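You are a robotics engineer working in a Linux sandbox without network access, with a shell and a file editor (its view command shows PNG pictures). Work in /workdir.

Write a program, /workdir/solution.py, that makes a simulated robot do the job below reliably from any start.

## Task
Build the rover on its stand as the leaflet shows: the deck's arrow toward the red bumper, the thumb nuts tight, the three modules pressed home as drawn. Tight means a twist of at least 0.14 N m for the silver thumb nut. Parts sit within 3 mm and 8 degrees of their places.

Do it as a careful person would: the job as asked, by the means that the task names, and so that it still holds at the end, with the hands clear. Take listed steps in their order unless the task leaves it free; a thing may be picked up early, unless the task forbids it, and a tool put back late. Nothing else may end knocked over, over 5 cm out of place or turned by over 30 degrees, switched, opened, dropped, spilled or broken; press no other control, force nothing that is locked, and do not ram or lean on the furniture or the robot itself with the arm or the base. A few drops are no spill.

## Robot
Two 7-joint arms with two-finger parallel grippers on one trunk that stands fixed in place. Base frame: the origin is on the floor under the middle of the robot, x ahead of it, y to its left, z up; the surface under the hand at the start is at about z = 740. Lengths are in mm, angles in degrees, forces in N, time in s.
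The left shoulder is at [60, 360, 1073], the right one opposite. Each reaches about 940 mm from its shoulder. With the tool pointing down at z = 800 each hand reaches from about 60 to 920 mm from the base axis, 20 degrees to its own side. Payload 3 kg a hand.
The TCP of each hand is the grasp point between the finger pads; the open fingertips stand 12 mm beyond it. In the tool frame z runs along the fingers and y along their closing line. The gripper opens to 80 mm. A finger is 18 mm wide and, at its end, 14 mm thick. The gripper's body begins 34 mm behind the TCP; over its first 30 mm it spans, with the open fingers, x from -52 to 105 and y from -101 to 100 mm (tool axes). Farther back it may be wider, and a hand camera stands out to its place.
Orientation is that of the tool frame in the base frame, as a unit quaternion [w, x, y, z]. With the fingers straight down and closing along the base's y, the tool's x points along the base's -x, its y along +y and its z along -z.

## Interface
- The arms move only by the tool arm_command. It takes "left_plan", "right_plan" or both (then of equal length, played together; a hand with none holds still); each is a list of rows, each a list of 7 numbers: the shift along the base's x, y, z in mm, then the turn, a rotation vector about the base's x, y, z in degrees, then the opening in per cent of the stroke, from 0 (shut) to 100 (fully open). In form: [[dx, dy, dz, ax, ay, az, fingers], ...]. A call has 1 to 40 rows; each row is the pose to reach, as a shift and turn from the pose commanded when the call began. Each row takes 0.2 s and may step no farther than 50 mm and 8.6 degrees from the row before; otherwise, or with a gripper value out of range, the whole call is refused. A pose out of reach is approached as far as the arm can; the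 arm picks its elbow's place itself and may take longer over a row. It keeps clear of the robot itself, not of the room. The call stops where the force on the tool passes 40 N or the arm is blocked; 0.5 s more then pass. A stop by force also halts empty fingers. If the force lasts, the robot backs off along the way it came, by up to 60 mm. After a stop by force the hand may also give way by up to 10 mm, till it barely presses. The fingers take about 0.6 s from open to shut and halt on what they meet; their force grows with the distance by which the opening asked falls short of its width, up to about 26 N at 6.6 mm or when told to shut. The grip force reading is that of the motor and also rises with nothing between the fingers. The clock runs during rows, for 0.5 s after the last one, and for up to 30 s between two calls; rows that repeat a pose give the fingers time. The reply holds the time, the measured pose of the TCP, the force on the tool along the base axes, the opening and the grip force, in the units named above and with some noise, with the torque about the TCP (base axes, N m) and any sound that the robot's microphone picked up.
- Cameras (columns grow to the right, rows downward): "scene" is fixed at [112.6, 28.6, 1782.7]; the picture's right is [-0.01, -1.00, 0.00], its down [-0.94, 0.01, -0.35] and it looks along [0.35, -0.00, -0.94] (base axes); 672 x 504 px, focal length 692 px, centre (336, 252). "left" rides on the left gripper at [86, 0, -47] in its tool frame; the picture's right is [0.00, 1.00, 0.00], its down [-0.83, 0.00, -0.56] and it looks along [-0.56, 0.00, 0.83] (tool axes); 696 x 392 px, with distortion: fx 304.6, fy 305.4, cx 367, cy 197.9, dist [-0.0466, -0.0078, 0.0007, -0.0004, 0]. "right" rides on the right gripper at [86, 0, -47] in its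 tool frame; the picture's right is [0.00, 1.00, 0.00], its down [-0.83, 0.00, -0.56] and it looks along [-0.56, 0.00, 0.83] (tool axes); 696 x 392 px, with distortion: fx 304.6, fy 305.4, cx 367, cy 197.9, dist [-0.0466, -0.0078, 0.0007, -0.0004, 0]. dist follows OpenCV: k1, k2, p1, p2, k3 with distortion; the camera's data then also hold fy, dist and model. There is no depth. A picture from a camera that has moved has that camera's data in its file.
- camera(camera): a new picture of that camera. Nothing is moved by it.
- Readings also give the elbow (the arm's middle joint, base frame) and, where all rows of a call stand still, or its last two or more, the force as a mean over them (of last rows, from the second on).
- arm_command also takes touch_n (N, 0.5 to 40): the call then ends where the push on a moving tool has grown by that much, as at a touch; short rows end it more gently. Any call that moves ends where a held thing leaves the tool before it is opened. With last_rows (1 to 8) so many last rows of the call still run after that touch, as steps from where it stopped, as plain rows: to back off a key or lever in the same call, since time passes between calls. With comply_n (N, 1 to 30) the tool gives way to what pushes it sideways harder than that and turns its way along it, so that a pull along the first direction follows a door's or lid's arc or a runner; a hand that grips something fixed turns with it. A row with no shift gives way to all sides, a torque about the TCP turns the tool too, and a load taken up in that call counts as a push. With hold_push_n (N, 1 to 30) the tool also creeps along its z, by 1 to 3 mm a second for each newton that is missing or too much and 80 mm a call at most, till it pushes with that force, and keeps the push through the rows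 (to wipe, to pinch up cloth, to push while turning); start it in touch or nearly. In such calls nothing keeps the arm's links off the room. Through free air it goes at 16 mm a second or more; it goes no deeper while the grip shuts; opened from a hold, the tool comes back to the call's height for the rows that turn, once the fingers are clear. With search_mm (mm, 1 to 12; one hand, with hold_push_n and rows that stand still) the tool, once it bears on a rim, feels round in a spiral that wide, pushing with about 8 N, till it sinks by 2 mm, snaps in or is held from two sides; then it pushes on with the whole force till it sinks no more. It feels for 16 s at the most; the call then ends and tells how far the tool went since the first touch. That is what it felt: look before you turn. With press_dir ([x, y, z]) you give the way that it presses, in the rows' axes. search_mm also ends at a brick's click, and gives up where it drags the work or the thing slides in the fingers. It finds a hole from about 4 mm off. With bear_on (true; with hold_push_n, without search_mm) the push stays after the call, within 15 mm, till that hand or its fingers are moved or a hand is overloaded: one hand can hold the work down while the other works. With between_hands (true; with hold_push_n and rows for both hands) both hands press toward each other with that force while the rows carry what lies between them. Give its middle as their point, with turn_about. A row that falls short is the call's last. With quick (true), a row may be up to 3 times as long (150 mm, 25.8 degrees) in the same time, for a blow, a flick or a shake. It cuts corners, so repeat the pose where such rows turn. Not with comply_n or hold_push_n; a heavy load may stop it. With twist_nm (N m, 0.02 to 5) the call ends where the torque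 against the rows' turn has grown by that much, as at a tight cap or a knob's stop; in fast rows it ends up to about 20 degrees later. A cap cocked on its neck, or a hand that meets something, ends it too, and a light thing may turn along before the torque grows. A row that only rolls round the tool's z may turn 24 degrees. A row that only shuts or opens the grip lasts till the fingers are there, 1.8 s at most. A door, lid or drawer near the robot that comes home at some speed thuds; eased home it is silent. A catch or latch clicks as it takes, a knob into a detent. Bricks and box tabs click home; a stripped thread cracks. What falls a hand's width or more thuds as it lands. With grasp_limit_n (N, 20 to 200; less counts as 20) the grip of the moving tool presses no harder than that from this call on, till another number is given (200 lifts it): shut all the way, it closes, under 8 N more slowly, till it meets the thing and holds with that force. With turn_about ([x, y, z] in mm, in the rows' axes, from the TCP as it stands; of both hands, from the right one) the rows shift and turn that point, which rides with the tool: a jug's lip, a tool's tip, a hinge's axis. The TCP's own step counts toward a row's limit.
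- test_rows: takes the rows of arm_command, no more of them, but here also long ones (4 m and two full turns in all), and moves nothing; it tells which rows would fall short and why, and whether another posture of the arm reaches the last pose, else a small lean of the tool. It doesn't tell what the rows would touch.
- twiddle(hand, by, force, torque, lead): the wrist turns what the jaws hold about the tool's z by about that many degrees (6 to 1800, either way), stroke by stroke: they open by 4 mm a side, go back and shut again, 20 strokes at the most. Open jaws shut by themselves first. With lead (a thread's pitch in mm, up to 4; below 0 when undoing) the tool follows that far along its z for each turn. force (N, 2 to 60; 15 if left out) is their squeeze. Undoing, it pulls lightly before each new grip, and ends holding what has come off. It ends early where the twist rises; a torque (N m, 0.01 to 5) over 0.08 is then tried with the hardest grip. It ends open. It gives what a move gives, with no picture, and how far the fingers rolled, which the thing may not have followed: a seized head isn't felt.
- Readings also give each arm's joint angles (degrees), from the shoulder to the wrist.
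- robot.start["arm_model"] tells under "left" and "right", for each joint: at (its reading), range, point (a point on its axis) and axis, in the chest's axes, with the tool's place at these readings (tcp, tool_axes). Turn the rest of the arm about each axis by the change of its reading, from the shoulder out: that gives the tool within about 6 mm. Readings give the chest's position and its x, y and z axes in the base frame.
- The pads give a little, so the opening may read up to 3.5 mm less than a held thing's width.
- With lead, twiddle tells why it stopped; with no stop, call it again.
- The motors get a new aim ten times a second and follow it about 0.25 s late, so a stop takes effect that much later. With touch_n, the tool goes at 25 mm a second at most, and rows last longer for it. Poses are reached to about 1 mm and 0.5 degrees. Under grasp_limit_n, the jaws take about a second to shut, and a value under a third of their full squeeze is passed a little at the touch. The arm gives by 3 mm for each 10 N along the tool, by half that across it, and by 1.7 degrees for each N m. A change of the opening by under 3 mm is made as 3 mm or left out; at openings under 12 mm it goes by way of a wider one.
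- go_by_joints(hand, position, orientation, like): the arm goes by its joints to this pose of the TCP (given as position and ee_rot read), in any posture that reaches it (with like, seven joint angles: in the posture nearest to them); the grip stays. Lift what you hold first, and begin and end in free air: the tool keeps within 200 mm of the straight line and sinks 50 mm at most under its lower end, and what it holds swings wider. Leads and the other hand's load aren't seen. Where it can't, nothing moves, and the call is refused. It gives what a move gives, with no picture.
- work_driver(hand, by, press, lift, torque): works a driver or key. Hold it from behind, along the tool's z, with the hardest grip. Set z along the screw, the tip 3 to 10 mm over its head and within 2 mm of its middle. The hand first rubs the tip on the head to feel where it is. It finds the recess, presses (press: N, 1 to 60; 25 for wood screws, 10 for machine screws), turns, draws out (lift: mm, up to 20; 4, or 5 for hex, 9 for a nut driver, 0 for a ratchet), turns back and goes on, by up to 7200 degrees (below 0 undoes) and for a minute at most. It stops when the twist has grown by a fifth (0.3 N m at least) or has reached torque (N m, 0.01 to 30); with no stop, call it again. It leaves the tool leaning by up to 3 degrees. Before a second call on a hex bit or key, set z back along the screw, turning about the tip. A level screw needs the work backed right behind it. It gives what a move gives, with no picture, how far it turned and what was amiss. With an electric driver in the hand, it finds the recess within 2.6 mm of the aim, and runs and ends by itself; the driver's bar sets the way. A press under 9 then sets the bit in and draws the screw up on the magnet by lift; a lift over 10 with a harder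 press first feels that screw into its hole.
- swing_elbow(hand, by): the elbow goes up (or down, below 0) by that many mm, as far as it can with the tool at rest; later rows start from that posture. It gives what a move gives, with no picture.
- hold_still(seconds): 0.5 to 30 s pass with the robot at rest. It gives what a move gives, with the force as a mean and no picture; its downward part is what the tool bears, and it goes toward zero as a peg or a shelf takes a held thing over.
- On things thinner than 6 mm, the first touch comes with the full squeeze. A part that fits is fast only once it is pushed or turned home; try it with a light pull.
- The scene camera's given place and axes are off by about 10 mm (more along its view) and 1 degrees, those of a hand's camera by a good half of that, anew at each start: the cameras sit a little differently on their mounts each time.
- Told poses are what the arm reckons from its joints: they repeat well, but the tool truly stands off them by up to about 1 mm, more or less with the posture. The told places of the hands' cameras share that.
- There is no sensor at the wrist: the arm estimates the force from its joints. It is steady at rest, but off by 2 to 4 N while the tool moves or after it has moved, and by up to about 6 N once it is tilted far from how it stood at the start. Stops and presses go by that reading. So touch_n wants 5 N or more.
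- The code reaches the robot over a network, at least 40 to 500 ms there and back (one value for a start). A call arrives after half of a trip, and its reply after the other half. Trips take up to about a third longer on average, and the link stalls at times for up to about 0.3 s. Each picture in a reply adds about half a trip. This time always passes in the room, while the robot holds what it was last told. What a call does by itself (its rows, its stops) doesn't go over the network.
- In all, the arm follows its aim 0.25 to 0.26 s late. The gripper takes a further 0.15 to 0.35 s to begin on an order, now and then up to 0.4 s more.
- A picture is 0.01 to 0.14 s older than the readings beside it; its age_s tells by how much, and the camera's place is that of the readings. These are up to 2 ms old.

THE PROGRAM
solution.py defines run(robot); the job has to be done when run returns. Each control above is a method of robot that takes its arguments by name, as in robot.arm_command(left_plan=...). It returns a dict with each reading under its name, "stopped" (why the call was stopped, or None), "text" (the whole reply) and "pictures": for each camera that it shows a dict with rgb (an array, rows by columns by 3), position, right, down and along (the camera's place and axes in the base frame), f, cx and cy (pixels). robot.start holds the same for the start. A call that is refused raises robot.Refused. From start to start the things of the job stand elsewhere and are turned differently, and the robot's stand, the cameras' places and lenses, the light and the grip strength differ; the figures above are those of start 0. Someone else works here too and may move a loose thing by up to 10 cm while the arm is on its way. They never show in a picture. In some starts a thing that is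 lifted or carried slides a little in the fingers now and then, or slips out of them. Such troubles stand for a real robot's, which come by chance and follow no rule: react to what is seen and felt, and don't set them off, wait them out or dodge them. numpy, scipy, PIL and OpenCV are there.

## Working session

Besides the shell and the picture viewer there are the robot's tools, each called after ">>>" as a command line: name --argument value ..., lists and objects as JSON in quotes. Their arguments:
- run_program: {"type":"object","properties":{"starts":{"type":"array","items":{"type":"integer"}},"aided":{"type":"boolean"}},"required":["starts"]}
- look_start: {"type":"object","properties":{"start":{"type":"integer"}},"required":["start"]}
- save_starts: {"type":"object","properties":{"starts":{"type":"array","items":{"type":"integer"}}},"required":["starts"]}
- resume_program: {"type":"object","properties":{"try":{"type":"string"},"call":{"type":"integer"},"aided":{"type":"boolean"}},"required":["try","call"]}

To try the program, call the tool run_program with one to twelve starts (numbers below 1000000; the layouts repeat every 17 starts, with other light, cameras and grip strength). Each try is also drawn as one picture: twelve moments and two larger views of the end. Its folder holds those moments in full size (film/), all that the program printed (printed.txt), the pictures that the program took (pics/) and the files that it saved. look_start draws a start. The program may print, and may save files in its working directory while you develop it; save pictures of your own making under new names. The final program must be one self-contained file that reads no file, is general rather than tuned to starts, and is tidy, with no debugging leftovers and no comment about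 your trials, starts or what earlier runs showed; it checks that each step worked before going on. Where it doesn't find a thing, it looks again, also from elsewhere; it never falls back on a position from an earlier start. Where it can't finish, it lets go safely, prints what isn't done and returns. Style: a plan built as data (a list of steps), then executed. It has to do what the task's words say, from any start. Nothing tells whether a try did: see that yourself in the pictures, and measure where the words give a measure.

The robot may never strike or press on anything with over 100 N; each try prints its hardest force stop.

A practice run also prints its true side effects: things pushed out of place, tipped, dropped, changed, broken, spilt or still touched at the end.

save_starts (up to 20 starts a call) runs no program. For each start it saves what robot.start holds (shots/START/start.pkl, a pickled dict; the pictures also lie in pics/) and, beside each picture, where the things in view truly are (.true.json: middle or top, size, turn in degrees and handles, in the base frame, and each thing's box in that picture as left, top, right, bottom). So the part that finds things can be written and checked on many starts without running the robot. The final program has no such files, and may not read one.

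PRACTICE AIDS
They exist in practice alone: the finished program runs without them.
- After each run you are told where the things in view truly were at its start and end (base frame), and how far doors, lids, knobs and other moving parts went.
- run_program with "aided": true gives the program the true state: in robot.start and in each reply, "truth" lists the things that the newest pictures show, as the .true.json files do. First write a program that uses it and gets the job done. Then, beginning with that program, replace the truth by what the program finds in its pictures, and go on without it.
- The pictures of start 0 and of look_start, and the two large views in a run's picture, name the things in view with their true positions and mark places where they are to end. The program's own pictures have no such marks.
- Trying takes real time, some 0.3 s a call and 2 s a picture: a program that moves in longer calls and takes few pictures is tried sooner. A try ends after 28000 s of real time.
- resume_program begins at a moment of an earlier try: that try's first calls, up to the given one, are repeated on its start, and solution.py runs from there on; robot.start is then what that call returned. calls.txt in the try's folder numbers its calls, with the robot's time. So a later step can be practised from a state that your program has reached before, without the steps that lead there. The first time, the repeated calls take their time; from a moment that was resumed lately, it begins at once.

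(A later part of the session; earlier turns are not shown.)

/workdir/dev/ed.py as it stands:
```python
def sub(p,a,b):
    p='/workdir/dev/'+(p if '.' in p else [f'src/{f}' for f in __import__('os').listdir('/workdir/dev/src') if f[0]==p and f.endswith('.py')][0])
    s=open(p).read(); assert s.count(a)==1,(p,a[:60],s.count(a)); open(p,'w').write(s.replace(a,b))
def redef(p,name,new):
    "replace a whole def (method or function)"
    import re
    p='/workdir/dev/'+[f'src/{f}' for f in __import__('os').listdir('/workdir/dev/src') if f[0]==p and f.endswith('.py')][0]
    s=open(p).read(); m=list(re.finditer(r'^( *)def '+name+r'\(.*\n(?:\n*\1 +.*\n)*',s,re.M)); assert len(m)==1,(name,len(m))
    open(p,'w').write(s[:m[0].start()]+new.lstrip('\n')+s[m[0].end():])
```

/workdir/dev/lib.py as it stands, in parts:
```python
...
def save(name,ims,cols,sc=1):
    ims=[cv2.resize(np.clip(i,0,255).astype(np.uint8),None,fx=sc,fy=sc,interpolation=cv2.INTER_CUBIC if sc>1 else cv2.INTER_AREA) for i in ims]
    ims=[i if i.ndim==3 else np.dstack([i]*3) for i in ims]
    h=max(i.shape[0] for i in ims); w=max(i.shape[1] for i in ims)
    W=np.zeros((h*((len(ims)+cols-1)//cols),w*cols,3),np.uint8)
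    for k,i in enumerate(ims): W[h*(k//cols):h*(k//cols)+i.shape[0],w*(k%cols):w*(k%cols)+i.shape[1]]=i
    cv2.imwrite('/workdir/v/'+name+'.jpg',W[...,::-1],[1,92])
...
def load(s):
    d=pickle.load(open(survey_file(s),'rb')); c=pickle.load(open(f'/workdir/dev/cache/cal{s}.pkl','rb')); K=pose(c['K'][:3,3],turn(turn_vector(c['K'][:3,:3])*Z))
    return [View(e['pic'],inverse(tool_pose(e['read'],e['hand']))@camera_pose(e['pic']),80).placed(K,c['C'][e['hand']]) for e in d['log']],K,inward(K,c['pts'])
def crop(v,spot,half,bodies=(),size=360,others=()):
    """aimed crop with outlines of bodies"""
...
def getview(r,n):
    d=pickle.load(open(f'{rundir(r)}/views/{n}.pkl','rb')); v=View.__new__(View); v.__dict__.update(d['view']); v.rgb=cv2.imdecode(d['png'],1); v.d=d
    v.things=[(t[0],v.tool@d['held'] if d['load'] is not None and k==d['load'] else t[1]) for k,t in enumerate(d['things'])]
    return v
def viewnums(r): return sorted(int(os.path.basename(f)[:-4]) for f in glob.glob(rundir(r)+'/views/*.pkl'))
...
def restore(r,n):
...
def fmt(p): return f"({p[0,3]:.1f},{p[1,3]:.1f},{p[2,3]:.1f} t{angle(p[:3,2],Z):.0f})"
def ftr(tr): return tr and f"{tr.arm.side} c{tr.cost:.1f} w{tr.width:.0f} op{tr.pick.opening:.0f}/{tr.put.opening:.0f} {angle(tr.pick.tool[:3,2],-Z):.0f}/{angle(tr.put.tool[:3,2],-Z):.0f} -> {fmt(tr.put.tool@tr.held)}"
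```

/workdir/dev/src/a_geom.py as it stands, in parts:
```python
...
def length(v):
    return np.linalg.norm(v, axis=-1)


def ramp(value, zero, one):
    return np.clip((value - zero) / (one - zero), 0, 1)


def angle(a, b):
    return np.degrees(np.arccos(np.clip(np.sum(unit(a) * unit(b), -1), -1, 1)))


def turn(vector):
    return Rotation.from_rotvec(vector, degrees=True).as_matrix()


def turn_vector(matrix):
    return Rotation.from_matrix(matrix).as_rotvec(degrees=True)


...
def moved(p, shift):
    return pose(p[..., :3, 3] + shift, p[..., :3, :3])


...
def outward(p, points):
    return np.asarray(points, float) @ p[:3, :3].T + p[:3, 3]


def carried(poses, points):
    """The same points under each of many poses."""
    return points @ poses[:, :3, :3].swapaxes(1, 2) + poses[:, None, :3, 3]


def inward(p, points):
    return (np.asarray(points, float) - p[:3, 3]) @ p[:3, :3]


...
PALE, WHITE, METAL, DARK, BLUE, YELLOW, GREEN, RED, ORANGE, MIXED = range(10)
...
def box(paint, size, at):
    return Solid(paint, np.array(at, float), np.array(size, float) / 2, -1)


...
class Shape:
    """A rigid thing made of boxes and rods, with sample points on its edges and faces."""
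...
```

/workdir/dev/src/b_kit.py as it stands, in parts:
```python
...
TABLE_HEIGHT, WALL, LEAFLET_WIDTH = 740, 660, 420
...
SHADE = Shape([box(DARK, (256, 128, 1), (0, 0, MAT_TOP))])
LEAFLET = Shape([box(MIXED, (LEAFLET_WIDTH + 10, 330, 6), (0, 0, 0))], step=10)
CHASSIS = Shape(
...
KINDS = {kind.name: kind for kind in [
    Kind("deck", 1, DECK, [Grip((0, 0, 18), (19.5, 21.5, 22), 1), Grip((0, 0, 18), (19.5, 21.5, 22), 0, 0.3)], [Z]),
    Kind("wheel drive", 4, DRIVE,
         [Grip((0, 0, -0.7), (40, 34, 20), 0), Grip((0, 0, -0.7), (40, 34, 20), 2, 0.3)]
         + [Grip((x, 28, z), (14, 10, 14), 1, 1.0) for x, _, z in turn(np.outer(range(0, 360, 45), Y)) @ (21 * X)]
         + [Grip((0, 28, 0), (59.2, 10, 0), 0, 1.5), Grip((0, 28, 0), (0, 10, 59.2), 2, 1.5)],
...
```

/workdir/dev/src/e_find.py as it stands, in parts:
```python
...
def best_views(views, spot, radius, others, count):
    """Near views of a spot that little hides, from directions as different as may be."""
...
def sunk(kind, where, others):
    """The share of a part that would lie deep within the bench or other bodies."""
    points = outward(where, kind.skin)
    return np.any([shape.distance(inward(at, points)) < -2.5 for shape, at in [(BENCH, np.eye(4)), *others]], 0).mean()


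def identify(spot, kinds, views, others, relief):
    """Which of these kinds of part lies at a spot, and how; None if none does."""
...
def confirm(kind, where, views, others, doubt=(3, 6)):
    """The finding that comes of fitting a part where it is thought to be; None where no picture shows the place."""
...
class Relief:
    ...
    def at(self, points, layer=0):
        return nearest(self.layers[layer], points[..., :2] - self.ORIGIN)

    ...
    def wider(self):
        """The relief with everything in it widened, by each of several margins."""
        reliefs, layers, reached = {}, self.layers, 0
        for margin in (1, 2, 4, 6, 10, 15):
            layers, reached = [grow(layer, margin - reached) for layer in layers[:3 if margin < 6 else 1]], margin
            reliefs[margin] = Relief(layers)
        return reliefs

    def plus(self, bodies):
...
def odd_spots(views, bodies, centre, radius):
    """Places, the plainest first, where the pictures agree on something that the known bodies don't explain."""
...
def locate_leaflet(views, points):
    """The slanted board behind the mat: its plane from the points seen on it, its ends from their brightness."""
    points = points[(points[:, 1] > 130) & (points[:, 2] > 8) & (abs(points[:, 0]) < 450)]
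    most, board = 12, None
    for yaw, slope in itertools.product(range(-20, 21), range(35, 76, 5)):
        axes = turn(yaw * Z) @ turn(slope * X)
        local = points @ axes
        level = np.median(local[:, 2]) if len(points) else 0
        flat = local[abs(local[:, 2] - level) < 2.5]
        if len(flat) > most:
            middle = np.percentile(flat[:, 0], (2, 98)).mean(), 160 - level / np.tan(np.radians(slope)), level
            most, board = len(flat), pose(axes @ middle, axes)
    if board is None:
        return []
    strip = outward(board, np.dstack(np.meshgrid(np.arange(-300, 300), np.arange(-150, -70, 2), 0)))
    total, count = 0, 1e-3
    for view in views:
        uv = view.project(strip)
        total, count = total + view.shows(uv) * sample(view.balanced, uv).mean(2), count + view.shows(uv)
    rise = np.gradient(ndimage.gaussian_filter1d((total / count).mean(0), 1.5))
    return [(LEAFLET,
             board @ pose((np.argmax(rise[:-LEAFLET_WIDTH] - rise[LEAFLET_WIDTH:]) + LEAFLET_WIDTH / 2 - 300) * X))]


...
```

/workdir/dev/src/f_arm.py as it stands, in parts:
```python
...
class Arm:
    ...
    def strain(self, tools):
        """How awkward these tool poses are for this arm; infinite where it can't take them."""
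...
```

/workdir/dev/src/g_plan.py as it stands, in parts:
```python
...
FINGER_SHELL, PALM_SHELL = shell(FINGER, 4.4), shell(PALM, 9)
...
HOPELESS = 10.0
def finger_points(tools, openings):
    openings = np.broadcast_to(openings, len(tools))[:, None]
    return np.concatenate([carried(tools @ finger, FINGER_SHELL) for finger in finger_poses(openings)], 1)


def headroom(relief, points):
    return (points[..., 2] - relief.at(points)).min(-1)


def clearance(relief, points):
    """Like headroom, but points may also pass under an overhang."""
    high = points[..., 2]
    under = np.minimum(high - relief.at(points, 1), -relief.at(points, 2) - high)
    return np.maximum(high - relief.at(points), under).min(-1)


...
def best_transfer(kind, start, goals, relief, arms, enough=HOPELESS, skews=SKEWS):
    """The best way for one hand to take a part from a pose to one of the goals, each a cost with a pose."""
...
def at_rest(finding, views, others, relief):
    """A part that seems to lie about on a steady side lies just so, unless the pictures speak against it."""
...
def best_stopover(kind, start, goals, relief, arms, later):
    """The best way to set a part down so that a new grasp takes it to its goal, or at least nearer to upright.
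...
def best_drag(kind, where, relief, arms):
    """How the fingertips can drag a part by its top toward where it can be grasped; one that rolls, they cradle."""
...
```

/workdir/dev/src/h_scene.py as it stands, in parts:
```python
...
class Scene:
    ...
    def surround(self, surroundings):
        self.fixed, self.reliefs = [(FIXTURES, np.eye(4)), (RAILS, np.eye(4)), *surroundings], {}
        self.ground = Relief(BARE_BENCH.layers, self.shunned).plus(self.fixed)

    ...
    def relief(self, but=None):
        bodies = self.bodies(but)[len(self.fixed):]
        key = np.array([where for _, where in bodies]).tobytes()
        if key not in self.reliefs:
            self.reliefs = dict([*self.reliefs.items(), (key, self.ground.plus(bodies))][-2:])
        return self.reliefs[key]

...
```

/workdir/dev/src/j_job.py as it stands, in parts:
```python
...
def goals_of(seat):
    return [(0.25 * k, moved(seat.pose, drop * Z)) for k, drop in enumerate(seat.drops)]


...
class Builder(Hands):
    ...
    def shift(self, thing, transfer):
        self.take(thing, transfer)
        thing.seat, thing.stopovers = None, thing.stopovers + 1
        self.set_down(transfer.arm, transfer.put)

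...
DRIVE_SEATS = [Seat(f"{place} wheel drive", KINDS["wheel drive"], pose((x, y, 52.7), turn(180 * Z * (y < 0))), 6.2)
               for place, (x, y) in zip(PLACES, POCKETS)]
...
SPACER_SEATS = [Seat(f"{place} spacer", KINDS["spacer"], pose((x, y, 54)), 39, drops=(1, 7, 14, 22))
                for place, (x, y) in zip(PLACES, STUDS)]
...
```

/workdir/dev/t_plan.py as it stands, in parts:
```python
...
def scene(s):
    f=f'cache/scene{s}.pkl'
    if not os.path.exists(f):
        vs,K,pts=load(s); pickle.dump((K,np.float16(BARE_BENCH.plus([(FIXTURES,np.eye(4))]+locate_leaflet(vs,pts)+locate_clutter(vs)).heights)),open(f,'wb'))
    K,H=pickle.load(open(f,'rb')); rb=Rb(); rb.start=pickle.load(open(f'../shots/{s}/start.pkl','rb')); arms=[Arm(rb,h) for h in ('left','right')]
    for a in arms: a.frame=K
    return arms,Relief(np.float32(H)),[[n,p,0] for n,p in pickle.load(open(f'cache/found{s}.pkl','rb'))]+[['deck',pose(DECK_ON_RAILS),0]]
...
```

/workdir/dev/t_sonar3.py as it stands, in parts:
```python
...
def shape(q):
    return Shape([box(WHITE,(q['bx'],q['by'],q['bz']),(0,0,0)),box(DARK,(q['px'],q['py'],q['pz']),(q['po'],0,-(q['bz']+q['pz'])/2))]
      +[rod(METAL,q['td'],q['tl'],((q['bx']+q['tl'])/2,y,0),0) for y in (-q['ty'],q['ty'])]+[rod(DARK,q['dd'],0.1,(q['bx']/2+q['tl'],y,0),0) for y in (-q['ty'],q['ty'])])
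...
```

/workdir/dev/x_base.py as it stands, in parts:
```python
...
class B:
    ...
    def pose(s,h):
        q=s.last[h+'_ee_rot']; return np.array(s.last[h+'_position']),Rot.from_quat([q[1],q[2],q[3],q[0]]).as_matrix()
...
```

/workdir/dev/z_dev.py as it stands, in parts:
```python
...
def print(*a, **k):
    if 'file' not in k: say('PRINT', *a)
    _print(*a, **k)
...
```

```bash
cd /workdir/dev; cat > t_foot.py <<'EOF'
from t_perch import setup
from lib import *
R='34/514'; B=restore(R,228); K=KINDS['spacer']; spot=np.array([42,123,6.])
bodies=B.scene.bodies(); print(fmt(bodies[2][1]), turn_vector(bodies[2][1][:3,:3]), inward(bodies[2][1],spot))
out=[]
for a,b in ((11,81),(120,191)):
    vs=[getview(R,n) for n in viewnums(R) if a<=n<=b]
    S=np.array(odd_spots(vs,bodies,spot,130)); print(len(S), S[:5].tolist())
    for k in range(3):
        f=identify(spot,[K],vs,bodies,B.scene.relief()); print(f and (round(f.score,2),round(f.share,2),fmt(f.pose)))
    f=confirm(K,pose(spot,turn(90*Y)),vs,bodies); print('confirm',round(f.score,2),round(f.share,2),fmt(f.pose), sunk(K,f.pose,bodies))
    for v in best_views(vs,spot,14,bodies,4):
        out.append(crop(v,spot,45,[(K.shape,f.pose),bodies[2]],300)); cv2.putText(out[-1],f'{length(v.eye-spot):.0f}',(3,14),0,.5,(0,255,0))
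save('a',out,4)
w=f.pose; rel=B.scene.relief()
t0=time.time(); print('direct',ftr(best_transfer(K,w,goals_of(SPACER_SEATS[3]),rel,B.arms)),time.time()-t0)
t0=time.time(); print('stop',ftr(best_stopover(K,w,goals_of(SPACER_SEATS[3]),rel,B.arms,rel)),time.time()-t0)
t0=time.time(); d=best_drag(K,w,rel,B.arms); print('drag',d and (d.cost,fmt(d.tool),d.shift),time.time()-t0)
EOF
python t_foot.py
```

```text
(-1.1,209.7,138.6 t60) [59.97 -2.09 -3.63] [  49.01 -156.53    5.99]
5 [[72.0, 25.0, 74.0], [48.0, 113.0, 31.999999999883585], [164.0, 29.0, 40.0], [24.0, 113.0, 22.0], [152.0, 57.0, 30.0]]
None
None
None
confirm 0.37 0.31 (41.2,124.8,8.7 t89) 0.03333333333333333
0 []
(np.float64(0.96), np.float64(0.69), '(42.0,122.8,5.1 t90)')
(np.float64(0.89), np.float64(0.72), '(42.0,122.8,5.0 t90)')
(np.float64(0.94), np.float64(0.69), '(42.0,122.8,5.0 t90)')
confirm 0.92 0.69 (42.0,122.8,5.0 t90) 0.1111111111111111
direct None 2.0599470138549805
stop None 13.328194618225098
drag None 9.456987857818604
```

View /workdir/v/a.jpg

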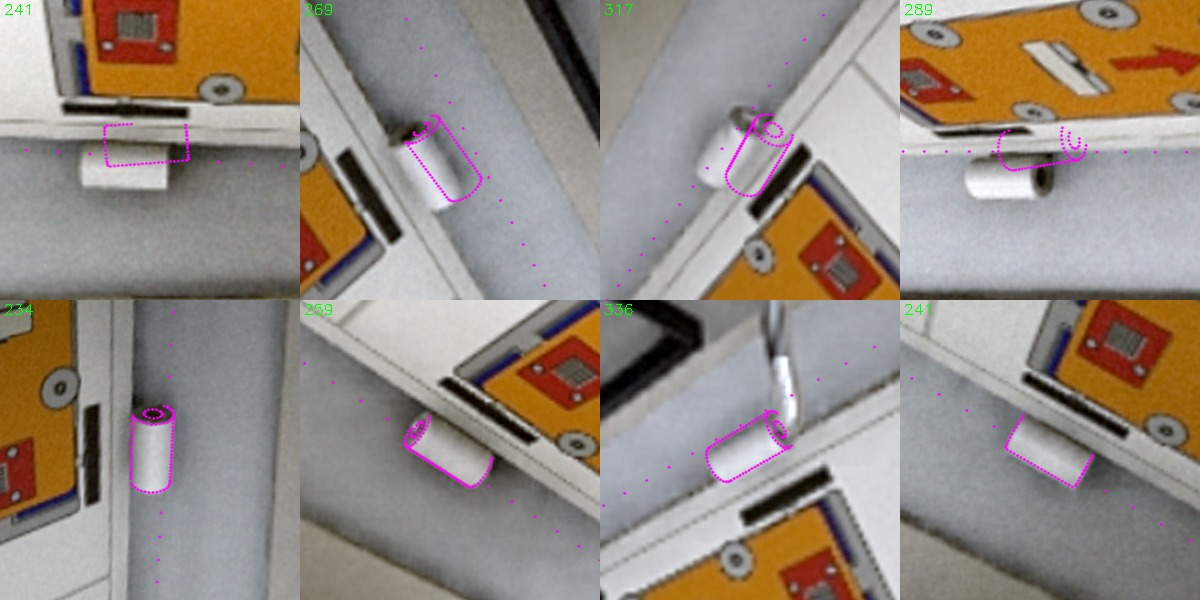

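```bash
cd /workdir/dev; cat > t_leaf.py <<'EOF'
from lib import *
# how well is the leaflet's plane known? grid fit against a least-squares refinement, two halves of the points each
for s in range(17):
    vs,K,pts=load(s)
    P=pts[(pts[:,1]>130)&(pts[:,2]>8)&(abs(pts[:,0])<450)]
    L=locate_leaflet(vs,pts)[0][1]; loc=inward(L,P); flat=loc[abs(loc[:,2])<2.5]
    def plane(f):
        A=np.c_[f[:,0],f[:,1]+160,np.ones(len(f))]; w=np.ones(len(f))
        for _ in range(5):
            c=np.linalg.lstsq(A*w[:,None],f[:,2]*w,rcond=None)[0]; w=1/np.sqrt(1+((A@c-f[:,2])/0.7)**2)
        return c, np.std(A@c-f[:,2])
    c,sd=plane(flat)
    print(s,len(flat),f'foot y {outward(L,[0,-160,0])[1]:.0f} slope {angle(L[:3,2],Z):.0f} dyaw {np.degrees(c[0]):.2f} dslope {np.degrees(c[1]):.2f} at foot {c[2]-200*c[0]:.1f} {c[2]:.1f} {c[2]+200*c[0]:.1f} sd {sd:.2f}  up {np.percentile(flat[:,1]+160,(0,50,100)).round()}')
EOF
python t_leaf.py
```

```text
0 436 foot y 173 slope 60 dyaw 0.06 dslope 0.02 at foot -0.2 0.0 0.2 sd 0.80  up [ 9. 38. 97.]
1 800 foot y 174 slope 60 dyaw 0.02 dslope 0.15 at foot -0.2 -0.1 -0.1 sd 0.82  up [ 13.  49. 103.]
2 540 foot y 171 slope 60 dyaw -0.19 dslope 0.08 at foot 0.5 -0.2 -0.8 sd 0.82  up [ 12.  48. 121.]
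3 493 foot y 164 slope 60 dyaw 0.16 dslope 0.39 at foot -0.7 -0.2 0.4 sd 0.60  up [ 10.  50. 120.]
4 792 foot y 130 slope 60 dyaw 0.41 dslope -0.05 at foot -1.4 0.1 1.5 sd 0.78  up [ 13.  57. 113.]
5 389 foot y 171 slope 60 dyaw -0.42 dslope 0.73 at foot 1.3 -0.2 -1.6 sd 0.89  up [ 17.  48. 111.]
6 591 foot y 173 slope 60 dyaw 0.28 dslope 0.23 at foot -1.1 -0.1 0.9 sd 0.86  up [  8.  48. 103.]
7 550 foot y 154 slope 60 dyaw 0.51 dslope 0.02 at foot -1.5 0.3 2.0 sd 1.22  up [ 12.  50. 109.]
8 343 foot y 180 slope 60 dyaw 0.32 dslope 0.32 at foot -1.6 -0.5 0.6 sd 0.91  up [ 13.  44. 104.]
9 264 foot y 174 slope 60 dyaw 0.07 dslope 0.32 at foot -0.5 -0.2 0.0 sd 0.81  up [ 14.  44. 124.]
10 264 foot y 179 slope 60 dyaw -0.09 dslope 0.93 at foot -0.3 -0.7 -1.0 sd 0.94  up [ 12.  37. 111.]
11 348 foot y 163 slope 60 dyaw -0.29 dslope 0.35 at foot 0.8 -0.2 -1.2 sd 0.78  up [ 14.  48. 118.]
12 237 foot y 153 slope 60 dyaw 0.30 dslope 0.29 at foot -1.7 -0.7 0.4 sd 1.03  up [ 14.  47. 134.]
13 315 foot y 167 slope 60 dyaw -0.10 dslope 0.79 at foot -0.3 -0.7 -1.0 sd 0.84  up [ 14.  47. 118.]
14 318 foot y 167 slope 60 dyaw 0.42 dslope 0.05 at foot -1.6 -0.1 1.3 sd 0.84  up [ 10.  52. 105.]
15 351 foot y 169 slope 60 dyaw 0.13 dslope 0.36 at foot -0.8 -0.4 0.1 sd 0.79  up [ 12.  47. 112.]
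16 248 foot y 174 slope 60 dyaw 0.23 dslope 0.60 at foot -1.4 -0.6 0.2 sd 0.92  up [ 13.  41. 112.]
```

```bash
cd /workdir/dev; python - <<'EOF'
from ed import *
sub('b','LEAFLET = Shape([box(MIXED, (LEAFLET_WIDTH + 10, 330, 6), (0, 0, 0))], step=10)','LEAFLET = Shape([box(MIXED, (LEAFLET_WIDTH + 10, 324, 6), (0, 3, -3))], step=10)')
sub('e','itertools.product(range(-20, 21), range(35, 76, 5))','itertools.product(np.arange(-20, 20.1, 0.25), range(35, 76, 5))')
sub('e','''        flat = local[abs(local[:, 2] - level) < 2.5]
        if len(flat) > most:
            middle = np.percentile(flat[:, 0], (2, 98)).mean(), 160 - level / np.tan(np.radians(slope)), level
            most, board = len(flat), pose(axes @ middle, axes)
''','''        flat = ramp(abs(local[:, 2] - level), 2.5, 0.5)
        if flat.sum() > most:
            middle = np.percentile(local[flat > 0, 0], (2, 98)).mean(), 160 - level / np.tan(np.radians(slope)), level
            most, board = flat.sum(), pose(axes @ middle, axes)
''')
EOF
python t_leaf.py | cut -c1-75
cat > t_foot.py <<'EOF'
from t_perch import setup
from lib import *
R='34/514'; B=restore(R,228); K=KINDS['spacer']; spot=np.array([42,123,6.])
L=B.scene.fixed[2][1]@pose(axes=turn(0*Z)); B.scene.surround([(LEAFLET,pose(L[:3,3],turn(0.4*Z)@L[:3,:3]))]+B.scene.fixed[3:])
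bodies=B.scene.bodies(); print(inward(bodies[2][1],spot))
for a,b in ((120,191),(120,161)):
    vs=[getview(R,n) for n in viewnums(R) if a<=n<=b]
    S=np.array(odd_spots(vs,bodies,0*X,1000)); print(len(S), S[:8].round().tolist())
    f=identify(spot,[K],vs,bodies,B.scene.relief()); print(f and (round(f.score,2),round(f.share,2),fmt(f.pose)))
f=at_rest(f,vs,bodies,B.scene.relief()); w=f.pose; rel=B.scene.relief(); print(fmt(w))
t0=time.time(); print('direct',ftr(best_transfer(K,w,goals_of(SPACER_SEATS[3]),rel,B.arms)),time.time()-t0)
t0=time.time(); print('stop',ftr(best_stopover(K,w,goals_of(SPACER_SEATS[3]),rel,B.arms,rel)),time.time()-t0)
t0=time.time(); d=best_drag(K,w,rel,B.arms); print('drag',d and (d.cost,fmt(d.tool),d.shift),time.time()-t0)
EOF
python t_foot.py
```

```text
0 436 foot y 173 slope 60 dyaw 0.06 dslope 0.02 at foot -0.2 0.0 0.2 sd 0.8
1 800 foot y 174 slope 60 dyaw 0.02 dslope 0.15 at foot -0.2 -0.1 -0.1 sd 0
2 538 foot y 171 slope 60 dyaw 0.02 dslope 0.06 at foot -0.1 -0.1 0.0 sd 0.
3 492 foot y 164 slope 60 dyaw -0.06 dslope 0.39 at foot -0.2 -0.4 -0.6 sd 
4 796 foot y 130 slope 60 dyaw -0.01 dslope -0.06 at foot 0.1 0.1 0.0 sd 0.
5 398 foot y 170 slope 60 dyaw -0.00 dslope 0.65 at foot -0.6 -0.6 -0.6 sd 
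6 603 foot y 172 slope 60 dyaw 0.09 dslope 0.18 at foot -0.4 -0.1 0.2 sd 0.
7 558 foot y 154 slope 60 dyaw -0.06 dslope -0.06 at foot 0.3 0.1 -0.1 sd 0
8 349 foot y 180 slope 60 dyaw -0.10 dslope 0.35 at foot 0.1 -0.3 -0.6 sd 0
9 264 foot y 174 slope 60 dyaw 0.07 dslope 0.32 at foot -0.5 -0.2 0.0 sd 0.
10 266 foot y 179 slope 60 dyaw 0.11 dslope 0.91 at foot -1.1 -0.7 -0.4 sd 
11 353 foot y 163 slope 60 dyaw -0.08 dslope 0.36 at foot -0.0 -0.3 -0.6 sd
12 238 foot y 154 slope 60 dyaw 0.10 dslope 0.30 at foot -0.8 -0.4 -0.1 sd 
13 315 foot y 167 slope 60 dyaw -0.10 dslope 0.79 at foot -0.3 -0.7 -1.0 sd
14 335 foot y 167 slope 60 dyaw 0.04 dslope 0.13 at foot -0.3 -0.1 -0.0 sd 
15 354 foot y 169 slope 60 dyaw -0.09 dslope 0.35 at foot -0.0 -0.3 -0.6 sd
16 247 foot y 174 slope 60 dyaw 0.01 dslope 0.57 at foot -0.5 -0.5 -0.4 sd 
[  48.43 -156.7     6.28]
11 [[118.0, -198.0, 5.0], [-294.0, 90.0, 5.0], [-374.0, 70.0, 13.0], [90.0, -198.0, 5.0], [202.0, -198.0, 5.0], [54.0, 114.0, 13.0], [170.0, -210.0, 22.0], [326.0, -74.0, 13.0]]
(np.float64(0.7), np.float64(0.85), '(42.2,122.7,5.3 t90)')
7 [[-374.0, 70.0, 13.0], [86.0, -198.0, 5.0], [218.0, -210.0, 32.0], [-294.0, 90.0, 5.0], [-530.0, 206.0, 32.0], [-38.0, -194.0, 13.0], [-42.0, -210.0, 13.0]]
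NoneTraceback (most recent call last):
  File "/workdir/dev/t_foot.py", line 10, in <module>
    f=at_rest(f,vs,bodies,B.scene.relief()); w=f.pose; rel=B.scene.relief(); print(fmt(w))
  File "/workdir/dev/src/g_plan.py", line 200, in at_rest
    kind, seen = finding.kind, finding.pose
                 ^^^^^^^^^^^^
AttributeError: 'NoneType' object has no attribute 'kind'
```

```bash
cd /workdir/dev; sed -i 's/((120,191),(120,161))/((120,191),)/' t_foot.py; cat >> t_foot.py <<'EOF'
for k in range(3):
    g=identify(np.array([54.,114,13]),[K],vs,bodies,rel); print(g and (round(g.score,2),round(g.share,2),fmt(g.pose)))
EOF
python t_foot.py
```

```text
[  48.43 -156.7     6.28]
11 [[118.0, -198.0, 5.0], [-294.0, 90.0, 5.0], [-374.0, 70.0, 13.0], [90.0, -198.0, 5.0], [202.0, -198.0, 5.0], [54.0, 114.0, 13.0], [170.0, -210.0, 22.0], [326.0, -74.0, 13.0]]
(np.float64(0.7), np.float64(0.85), '(42.2,122.7,5.3 t90)')
(42.2,122.5,5.6 t90)
direct None 2.1441733837127686
stop None 13.595669507980347
drag None 11.621894836425781
(np.float64(0.71), np.float64(0.83), '(42.2,122.7,5.3 t90)')
(np.float64(0.66), np.float64(0.85), '(42.3,122.6,5.3 t89)')
(np.float64(0.68), np.float64(0.84), '(42.3,122.6,5.4 t91)')
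```

```bash
cd /workdir/dev; cat > t_foot2.py <<'EOF'
from lib import *
R='34/514'; B=restore(R,228); K=KINDS['spacer']
L=B.scene.fixed[2][1]; B.scene.surround([(LEAFLET,pose(L[:3,3],turn(0.4*Z)@L[:3,:3]))]+B.scene.fixed[3:])
w=pose((42.2,122.6,6.05),turn(-3.6*Z)@turn(90*Y)); rel=B.scene.relief()
print(rel.at(np.array([(42,y,0) for y in range(120,134)])))
g=K.grasps; ends=g.widths>20
tools=(w@K.alike)[:,None]@g.tools[ends]; costs=np.broadcast_to(g.costs[ends],tools.shape[:2]).ravel(); tools=tools.reshape(-1,4,4)
ok=tools[:,2,2]<-0.4; tools,costs=tools[ok],costs[ok]; 
_,u=np.unique(tools.round(1).reshape(len(tools),-1),axis=0,return_index=True); tools,costs=tools[u],costs[u]; print(len(tools))
f=finger_points(tools,29); c1=clearance(rel.wider[1],f); c0=clearance(rel,f); pal=headroom(rel.wider[4],carried(tools,PALM_SHELL))
for k in np.argsort(-np.minimum(c1,pal))[:12]:
    print(fmt(tools[k]),'lean',round(np.degrees(np.arctan2(tools[k,1,2],-tools[k,2,2]))),'cam',tools[k,1,0].round(1),'c1 %.1f c0 %.1f palm %.1f cost %.1f'%(c1[k],c0[k],pal[k],costs[k]),[a.strain(tools[k][None]).round(1) for a in B.arms])
print(np.unique(inward(g.tools[ends][0],0*X).round(1)), np.unique(np.array([inward(t,0*X) for t in g.tools[ends]]).round(1)[:,2]))
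EOF
python t_foot2.py
```

```text
[ 0.    0.    0.    0.    0.   -0.    0.    0.    2.08  3.81  5.54  7.27  9.   10.72]
5806
(42.3,124.8,17.3 t150) lean 30 cam 0.9 c1 -12.4 c0 -10.7 palm -18.2 cost 1.8 [array([0.7]), array([0.5])]
(42.4,125.3,16.4 t150) lean 30 cam 0.9 c1 -13.9 c0 -12.6 palm -19.1 cost 1.6 [array([0.8]), array([0.5])]
(41.7,115.1,15.8 t180) lean 0 cam -1.0 c1 3.2 c0 3.2 palm -19.6 cost 2.0 [array([0.]), array([0.])]
(41.7,115.1,15.7 t180) lean 0 cam -1.0 c1 3.2 c0 3.2 palm -19.6 cost 2.1 [array([0.]), array([0.])]
(42.4,125.8,15.5 t150) lean 30 cam 0.9 c1 -14.8 c0 -14.2 palm -20.0 cost 1.5 [array([0.8]), array([0.5])]
(41.7,115.1,14.7 t180) lean 0 cam -1.0 c1 2.2 c0 2.2 palm -20.6 cost 1.9 [array([0.]), array([0.])]
(42.3,124.5,14.7 t150) lean 30 cam 0.9 c1 -14.4 c0 -12.7 palm -20.8 cost 1.0 [array([0.8]), array([0.5])]
(42.4,126.3,14.6 t150) lean 30 cam 0.9 c1 -15.8 c0 -15.7 palm -20.9 cost 1.4 [array([0.8]), array([0.5])]
(41.8,116.6,16.8 t180) lean 0 cam -1.0 c1 4.3 c0 4.3 palm -21.1 cost 2.0 [array([0.]), array([0.])]
(42.6,128.4,10.9 t150) lean 30 cam 0.9 c1 -21.1 c0 -19.8 palm -21.6 cost 1.4 [array([0.9]), array([0.6])]
(42.4,125.0,13.8 t150) lean 30 cam 0.9 c1 -16.2 c0 -14.5 palm -21.7 cost 0.9 [array([0.8]), array([0.5])]
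(41.7,115.1,13.6 t180) lean 0 cam -1.0 c1 1.1 c0 1.1 palm -21.7 cost 1.6 [array([0.]), array([0.])]
[0.  7.5 9.7] [-4.  -2.9 -1.9 -0.8  0.2  1.3  2.3  3.4  4.4  5.5  6.5  7.6  8.6  9.7 10.7 10.8 11.8]
```

```bash
cd /workdir/dev; cat > t_foot3.py <<'EOF'
from lib import *
from multiprocessing import Pool
R='34/514'; B=restore(R,228); K=KINDS['spacer']; L0=B.scene.fixed[2][1]; rest=B.scene.fixed[3:]
def one(a):
    dy,x,drives=a
    L=moved(L0,dy*Y); B.scene.surround([(LEAFLET,L)]+rest)
    c=outward(L,(x,-156.6,6.1)); w=pose(c,turn(-3.6*Z)@turn(90*Y)); rel=B.scene.relief()
    if drives: rel=rel.plus([(s.kind.shape,s.pose) for s in DRIVE_SEATS])
    t=best_transfer(K,w,[(0,moved(w,100*Z))],rel,B.arms,HOPELESS+5); d=None if t else best_drag(K,w,rel,B.arms)
    return a,c.round(),ftr(t) and ftr(t)[:32],d and (round(d.cost),d.shift.round())
with Pool(2) as P:
    for r in P.imap(one,[(dy,x,dr) for dr in (0,1) for dy in (0,24,43) for x in (-170,-85,0,45,150)]): print(*r,flush=True)
EOF
time python t_foot3.py
```

```text
(0, -170, 0) [-176.  138.    6.] None None
(0, -85, 0) [-92. 132.   6.] None None
(0, 0, 0) [ -7. 126.   6.] None None
(0, 45, 0) [ 38. 123.   6.] None None
(0, 150, 0) [143. 116.   6.] None None
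(24, -170, 0) [-176.  162.    6.] None None
(24, -85, 0) [-92. 156.   6.] None None
(24, 0, 0) [ -7. 150.   6.] None None
(24, 45, 0) [ 38. 147.   6.] None None
(24, 150, 0) [143. 140.   6.] None None
(43, -170, 0) [-176.  181.    6.] left c5.6 w24 op38/38 15/15 -> ( None
(43, -85, 0) [-92. 175.   6.] None None
(43, 0, 0) [ -7. 169.   6.] None None
(43, 45, 0) [ 38. 166.   6.] None None
(43, 150, 0) [143. 159.   6.] right c10.4 w24 op38/38 45/15 -> None
(0, -170, 1) [-176.  138.    6.] None None
(0, -85, 1) [-92. 132.   6.] None None
(0, 0, 1) [ -7. 126.   6.] None None
(0, 45, 1) [ 38. 123.   6.] None None
(0, 150, 1) [143. 116.   6.] None None
(24, -170, 1) [-176.  162.    6.] None None
(24, -85, 1) [-92. 156.   6.] None None
(24, 0, 1) [ -7. 150.   6.] None None
(24, 45, 1) [ 38. 147.   6.] None None
(24, 150, 1) [143. 140.   6.] None None
(43, -170, 1) [-176.  181.    6.] left c5.6 w24 op38/38 15/15 -> ( None
(43, -85, 1) [-92. 175.   6.] None None
(43, 0, 1) [ -7. 169.   6.] None None
(43, 45, 1) [ 38. 166.   6.] None None
(43, 150, 1) [143. 159.   6.] None None
real	3m33.659s
user	6m49.686s
sys	0m0.860s
```

```bash
cd /workdir; md5sum solution.py; cat dev/src_032/*.py | md5sum; cat dev/src/*.py | md5sum; diff <(cat dev/src_032/*.py) <(cat dev/src/*.py); ls runs | tail -20
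```

```text
9dbc9855fd9a21aedaed9c6333c54b39  solution.py
c55c86a4b49029f277fd7aa97b556d1a  -
80d536c23be9ec31e54e8c476046cf22  -
285c285
< LEAFLET = Shape([box(MIXED, (LEAFLET_WIDTH + 10, 330, 6), (0, 0, 0))], step=10)
---
> LEAFLET = Shape([box(MIXED, (LEAFLET_WIDTH + 10, 324, 6), (0, 3, -3))], step=10)
987c987
<     for yaw, slope in itertools.product(range(-20, 21), range(35, 76, 5)):
---
>     for yaw, slope in itertools.product(np.arange(-20, 20.1, 0.25), range(35, 76, 5)):
991,994c991,994
<         flat = local[abs(local[:, 2] - level) < 2.5]
<         if len(flat) > most:
<             middle = np.percentile(flat[:, 0], (2, 98)).mean(), 160 - level / np.tan(np.radians(slope)), level
<             most, board = len(flat), pose(axes @ middle, axes)
---
>         flat = ramp(abs(local[:, 2] - level), 2.5, 0.5)
>         if flat.sum() > most:
>             middle = np.percentile(local[flat > 0, 0], (2, 98)).mean(), 160 - level / np.tan(np.radians(slope)), level
>             most, board = flat.sum(), pose(axes @ middle, axes)
031_start261
031_start263
031_start265
031_start266
031_start268
031_start269
031_start270
032_start510
032_start511
032_start512
032_start513
032_start514
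032_start516
032_start517
032_start520
032_start522
032_start524
032_start525
032_start526
034_start514
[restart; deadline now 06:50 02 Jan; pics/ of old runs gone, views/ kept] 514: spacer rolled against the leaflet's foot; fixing
solution.py = DEV build (x_fresh.py; resume 032_start514 @144) until rebuilt
Run 034 = that resume (views + ck with the spacer at the leaflet's foot)
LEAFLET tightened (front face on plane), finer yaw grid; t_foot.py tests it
```

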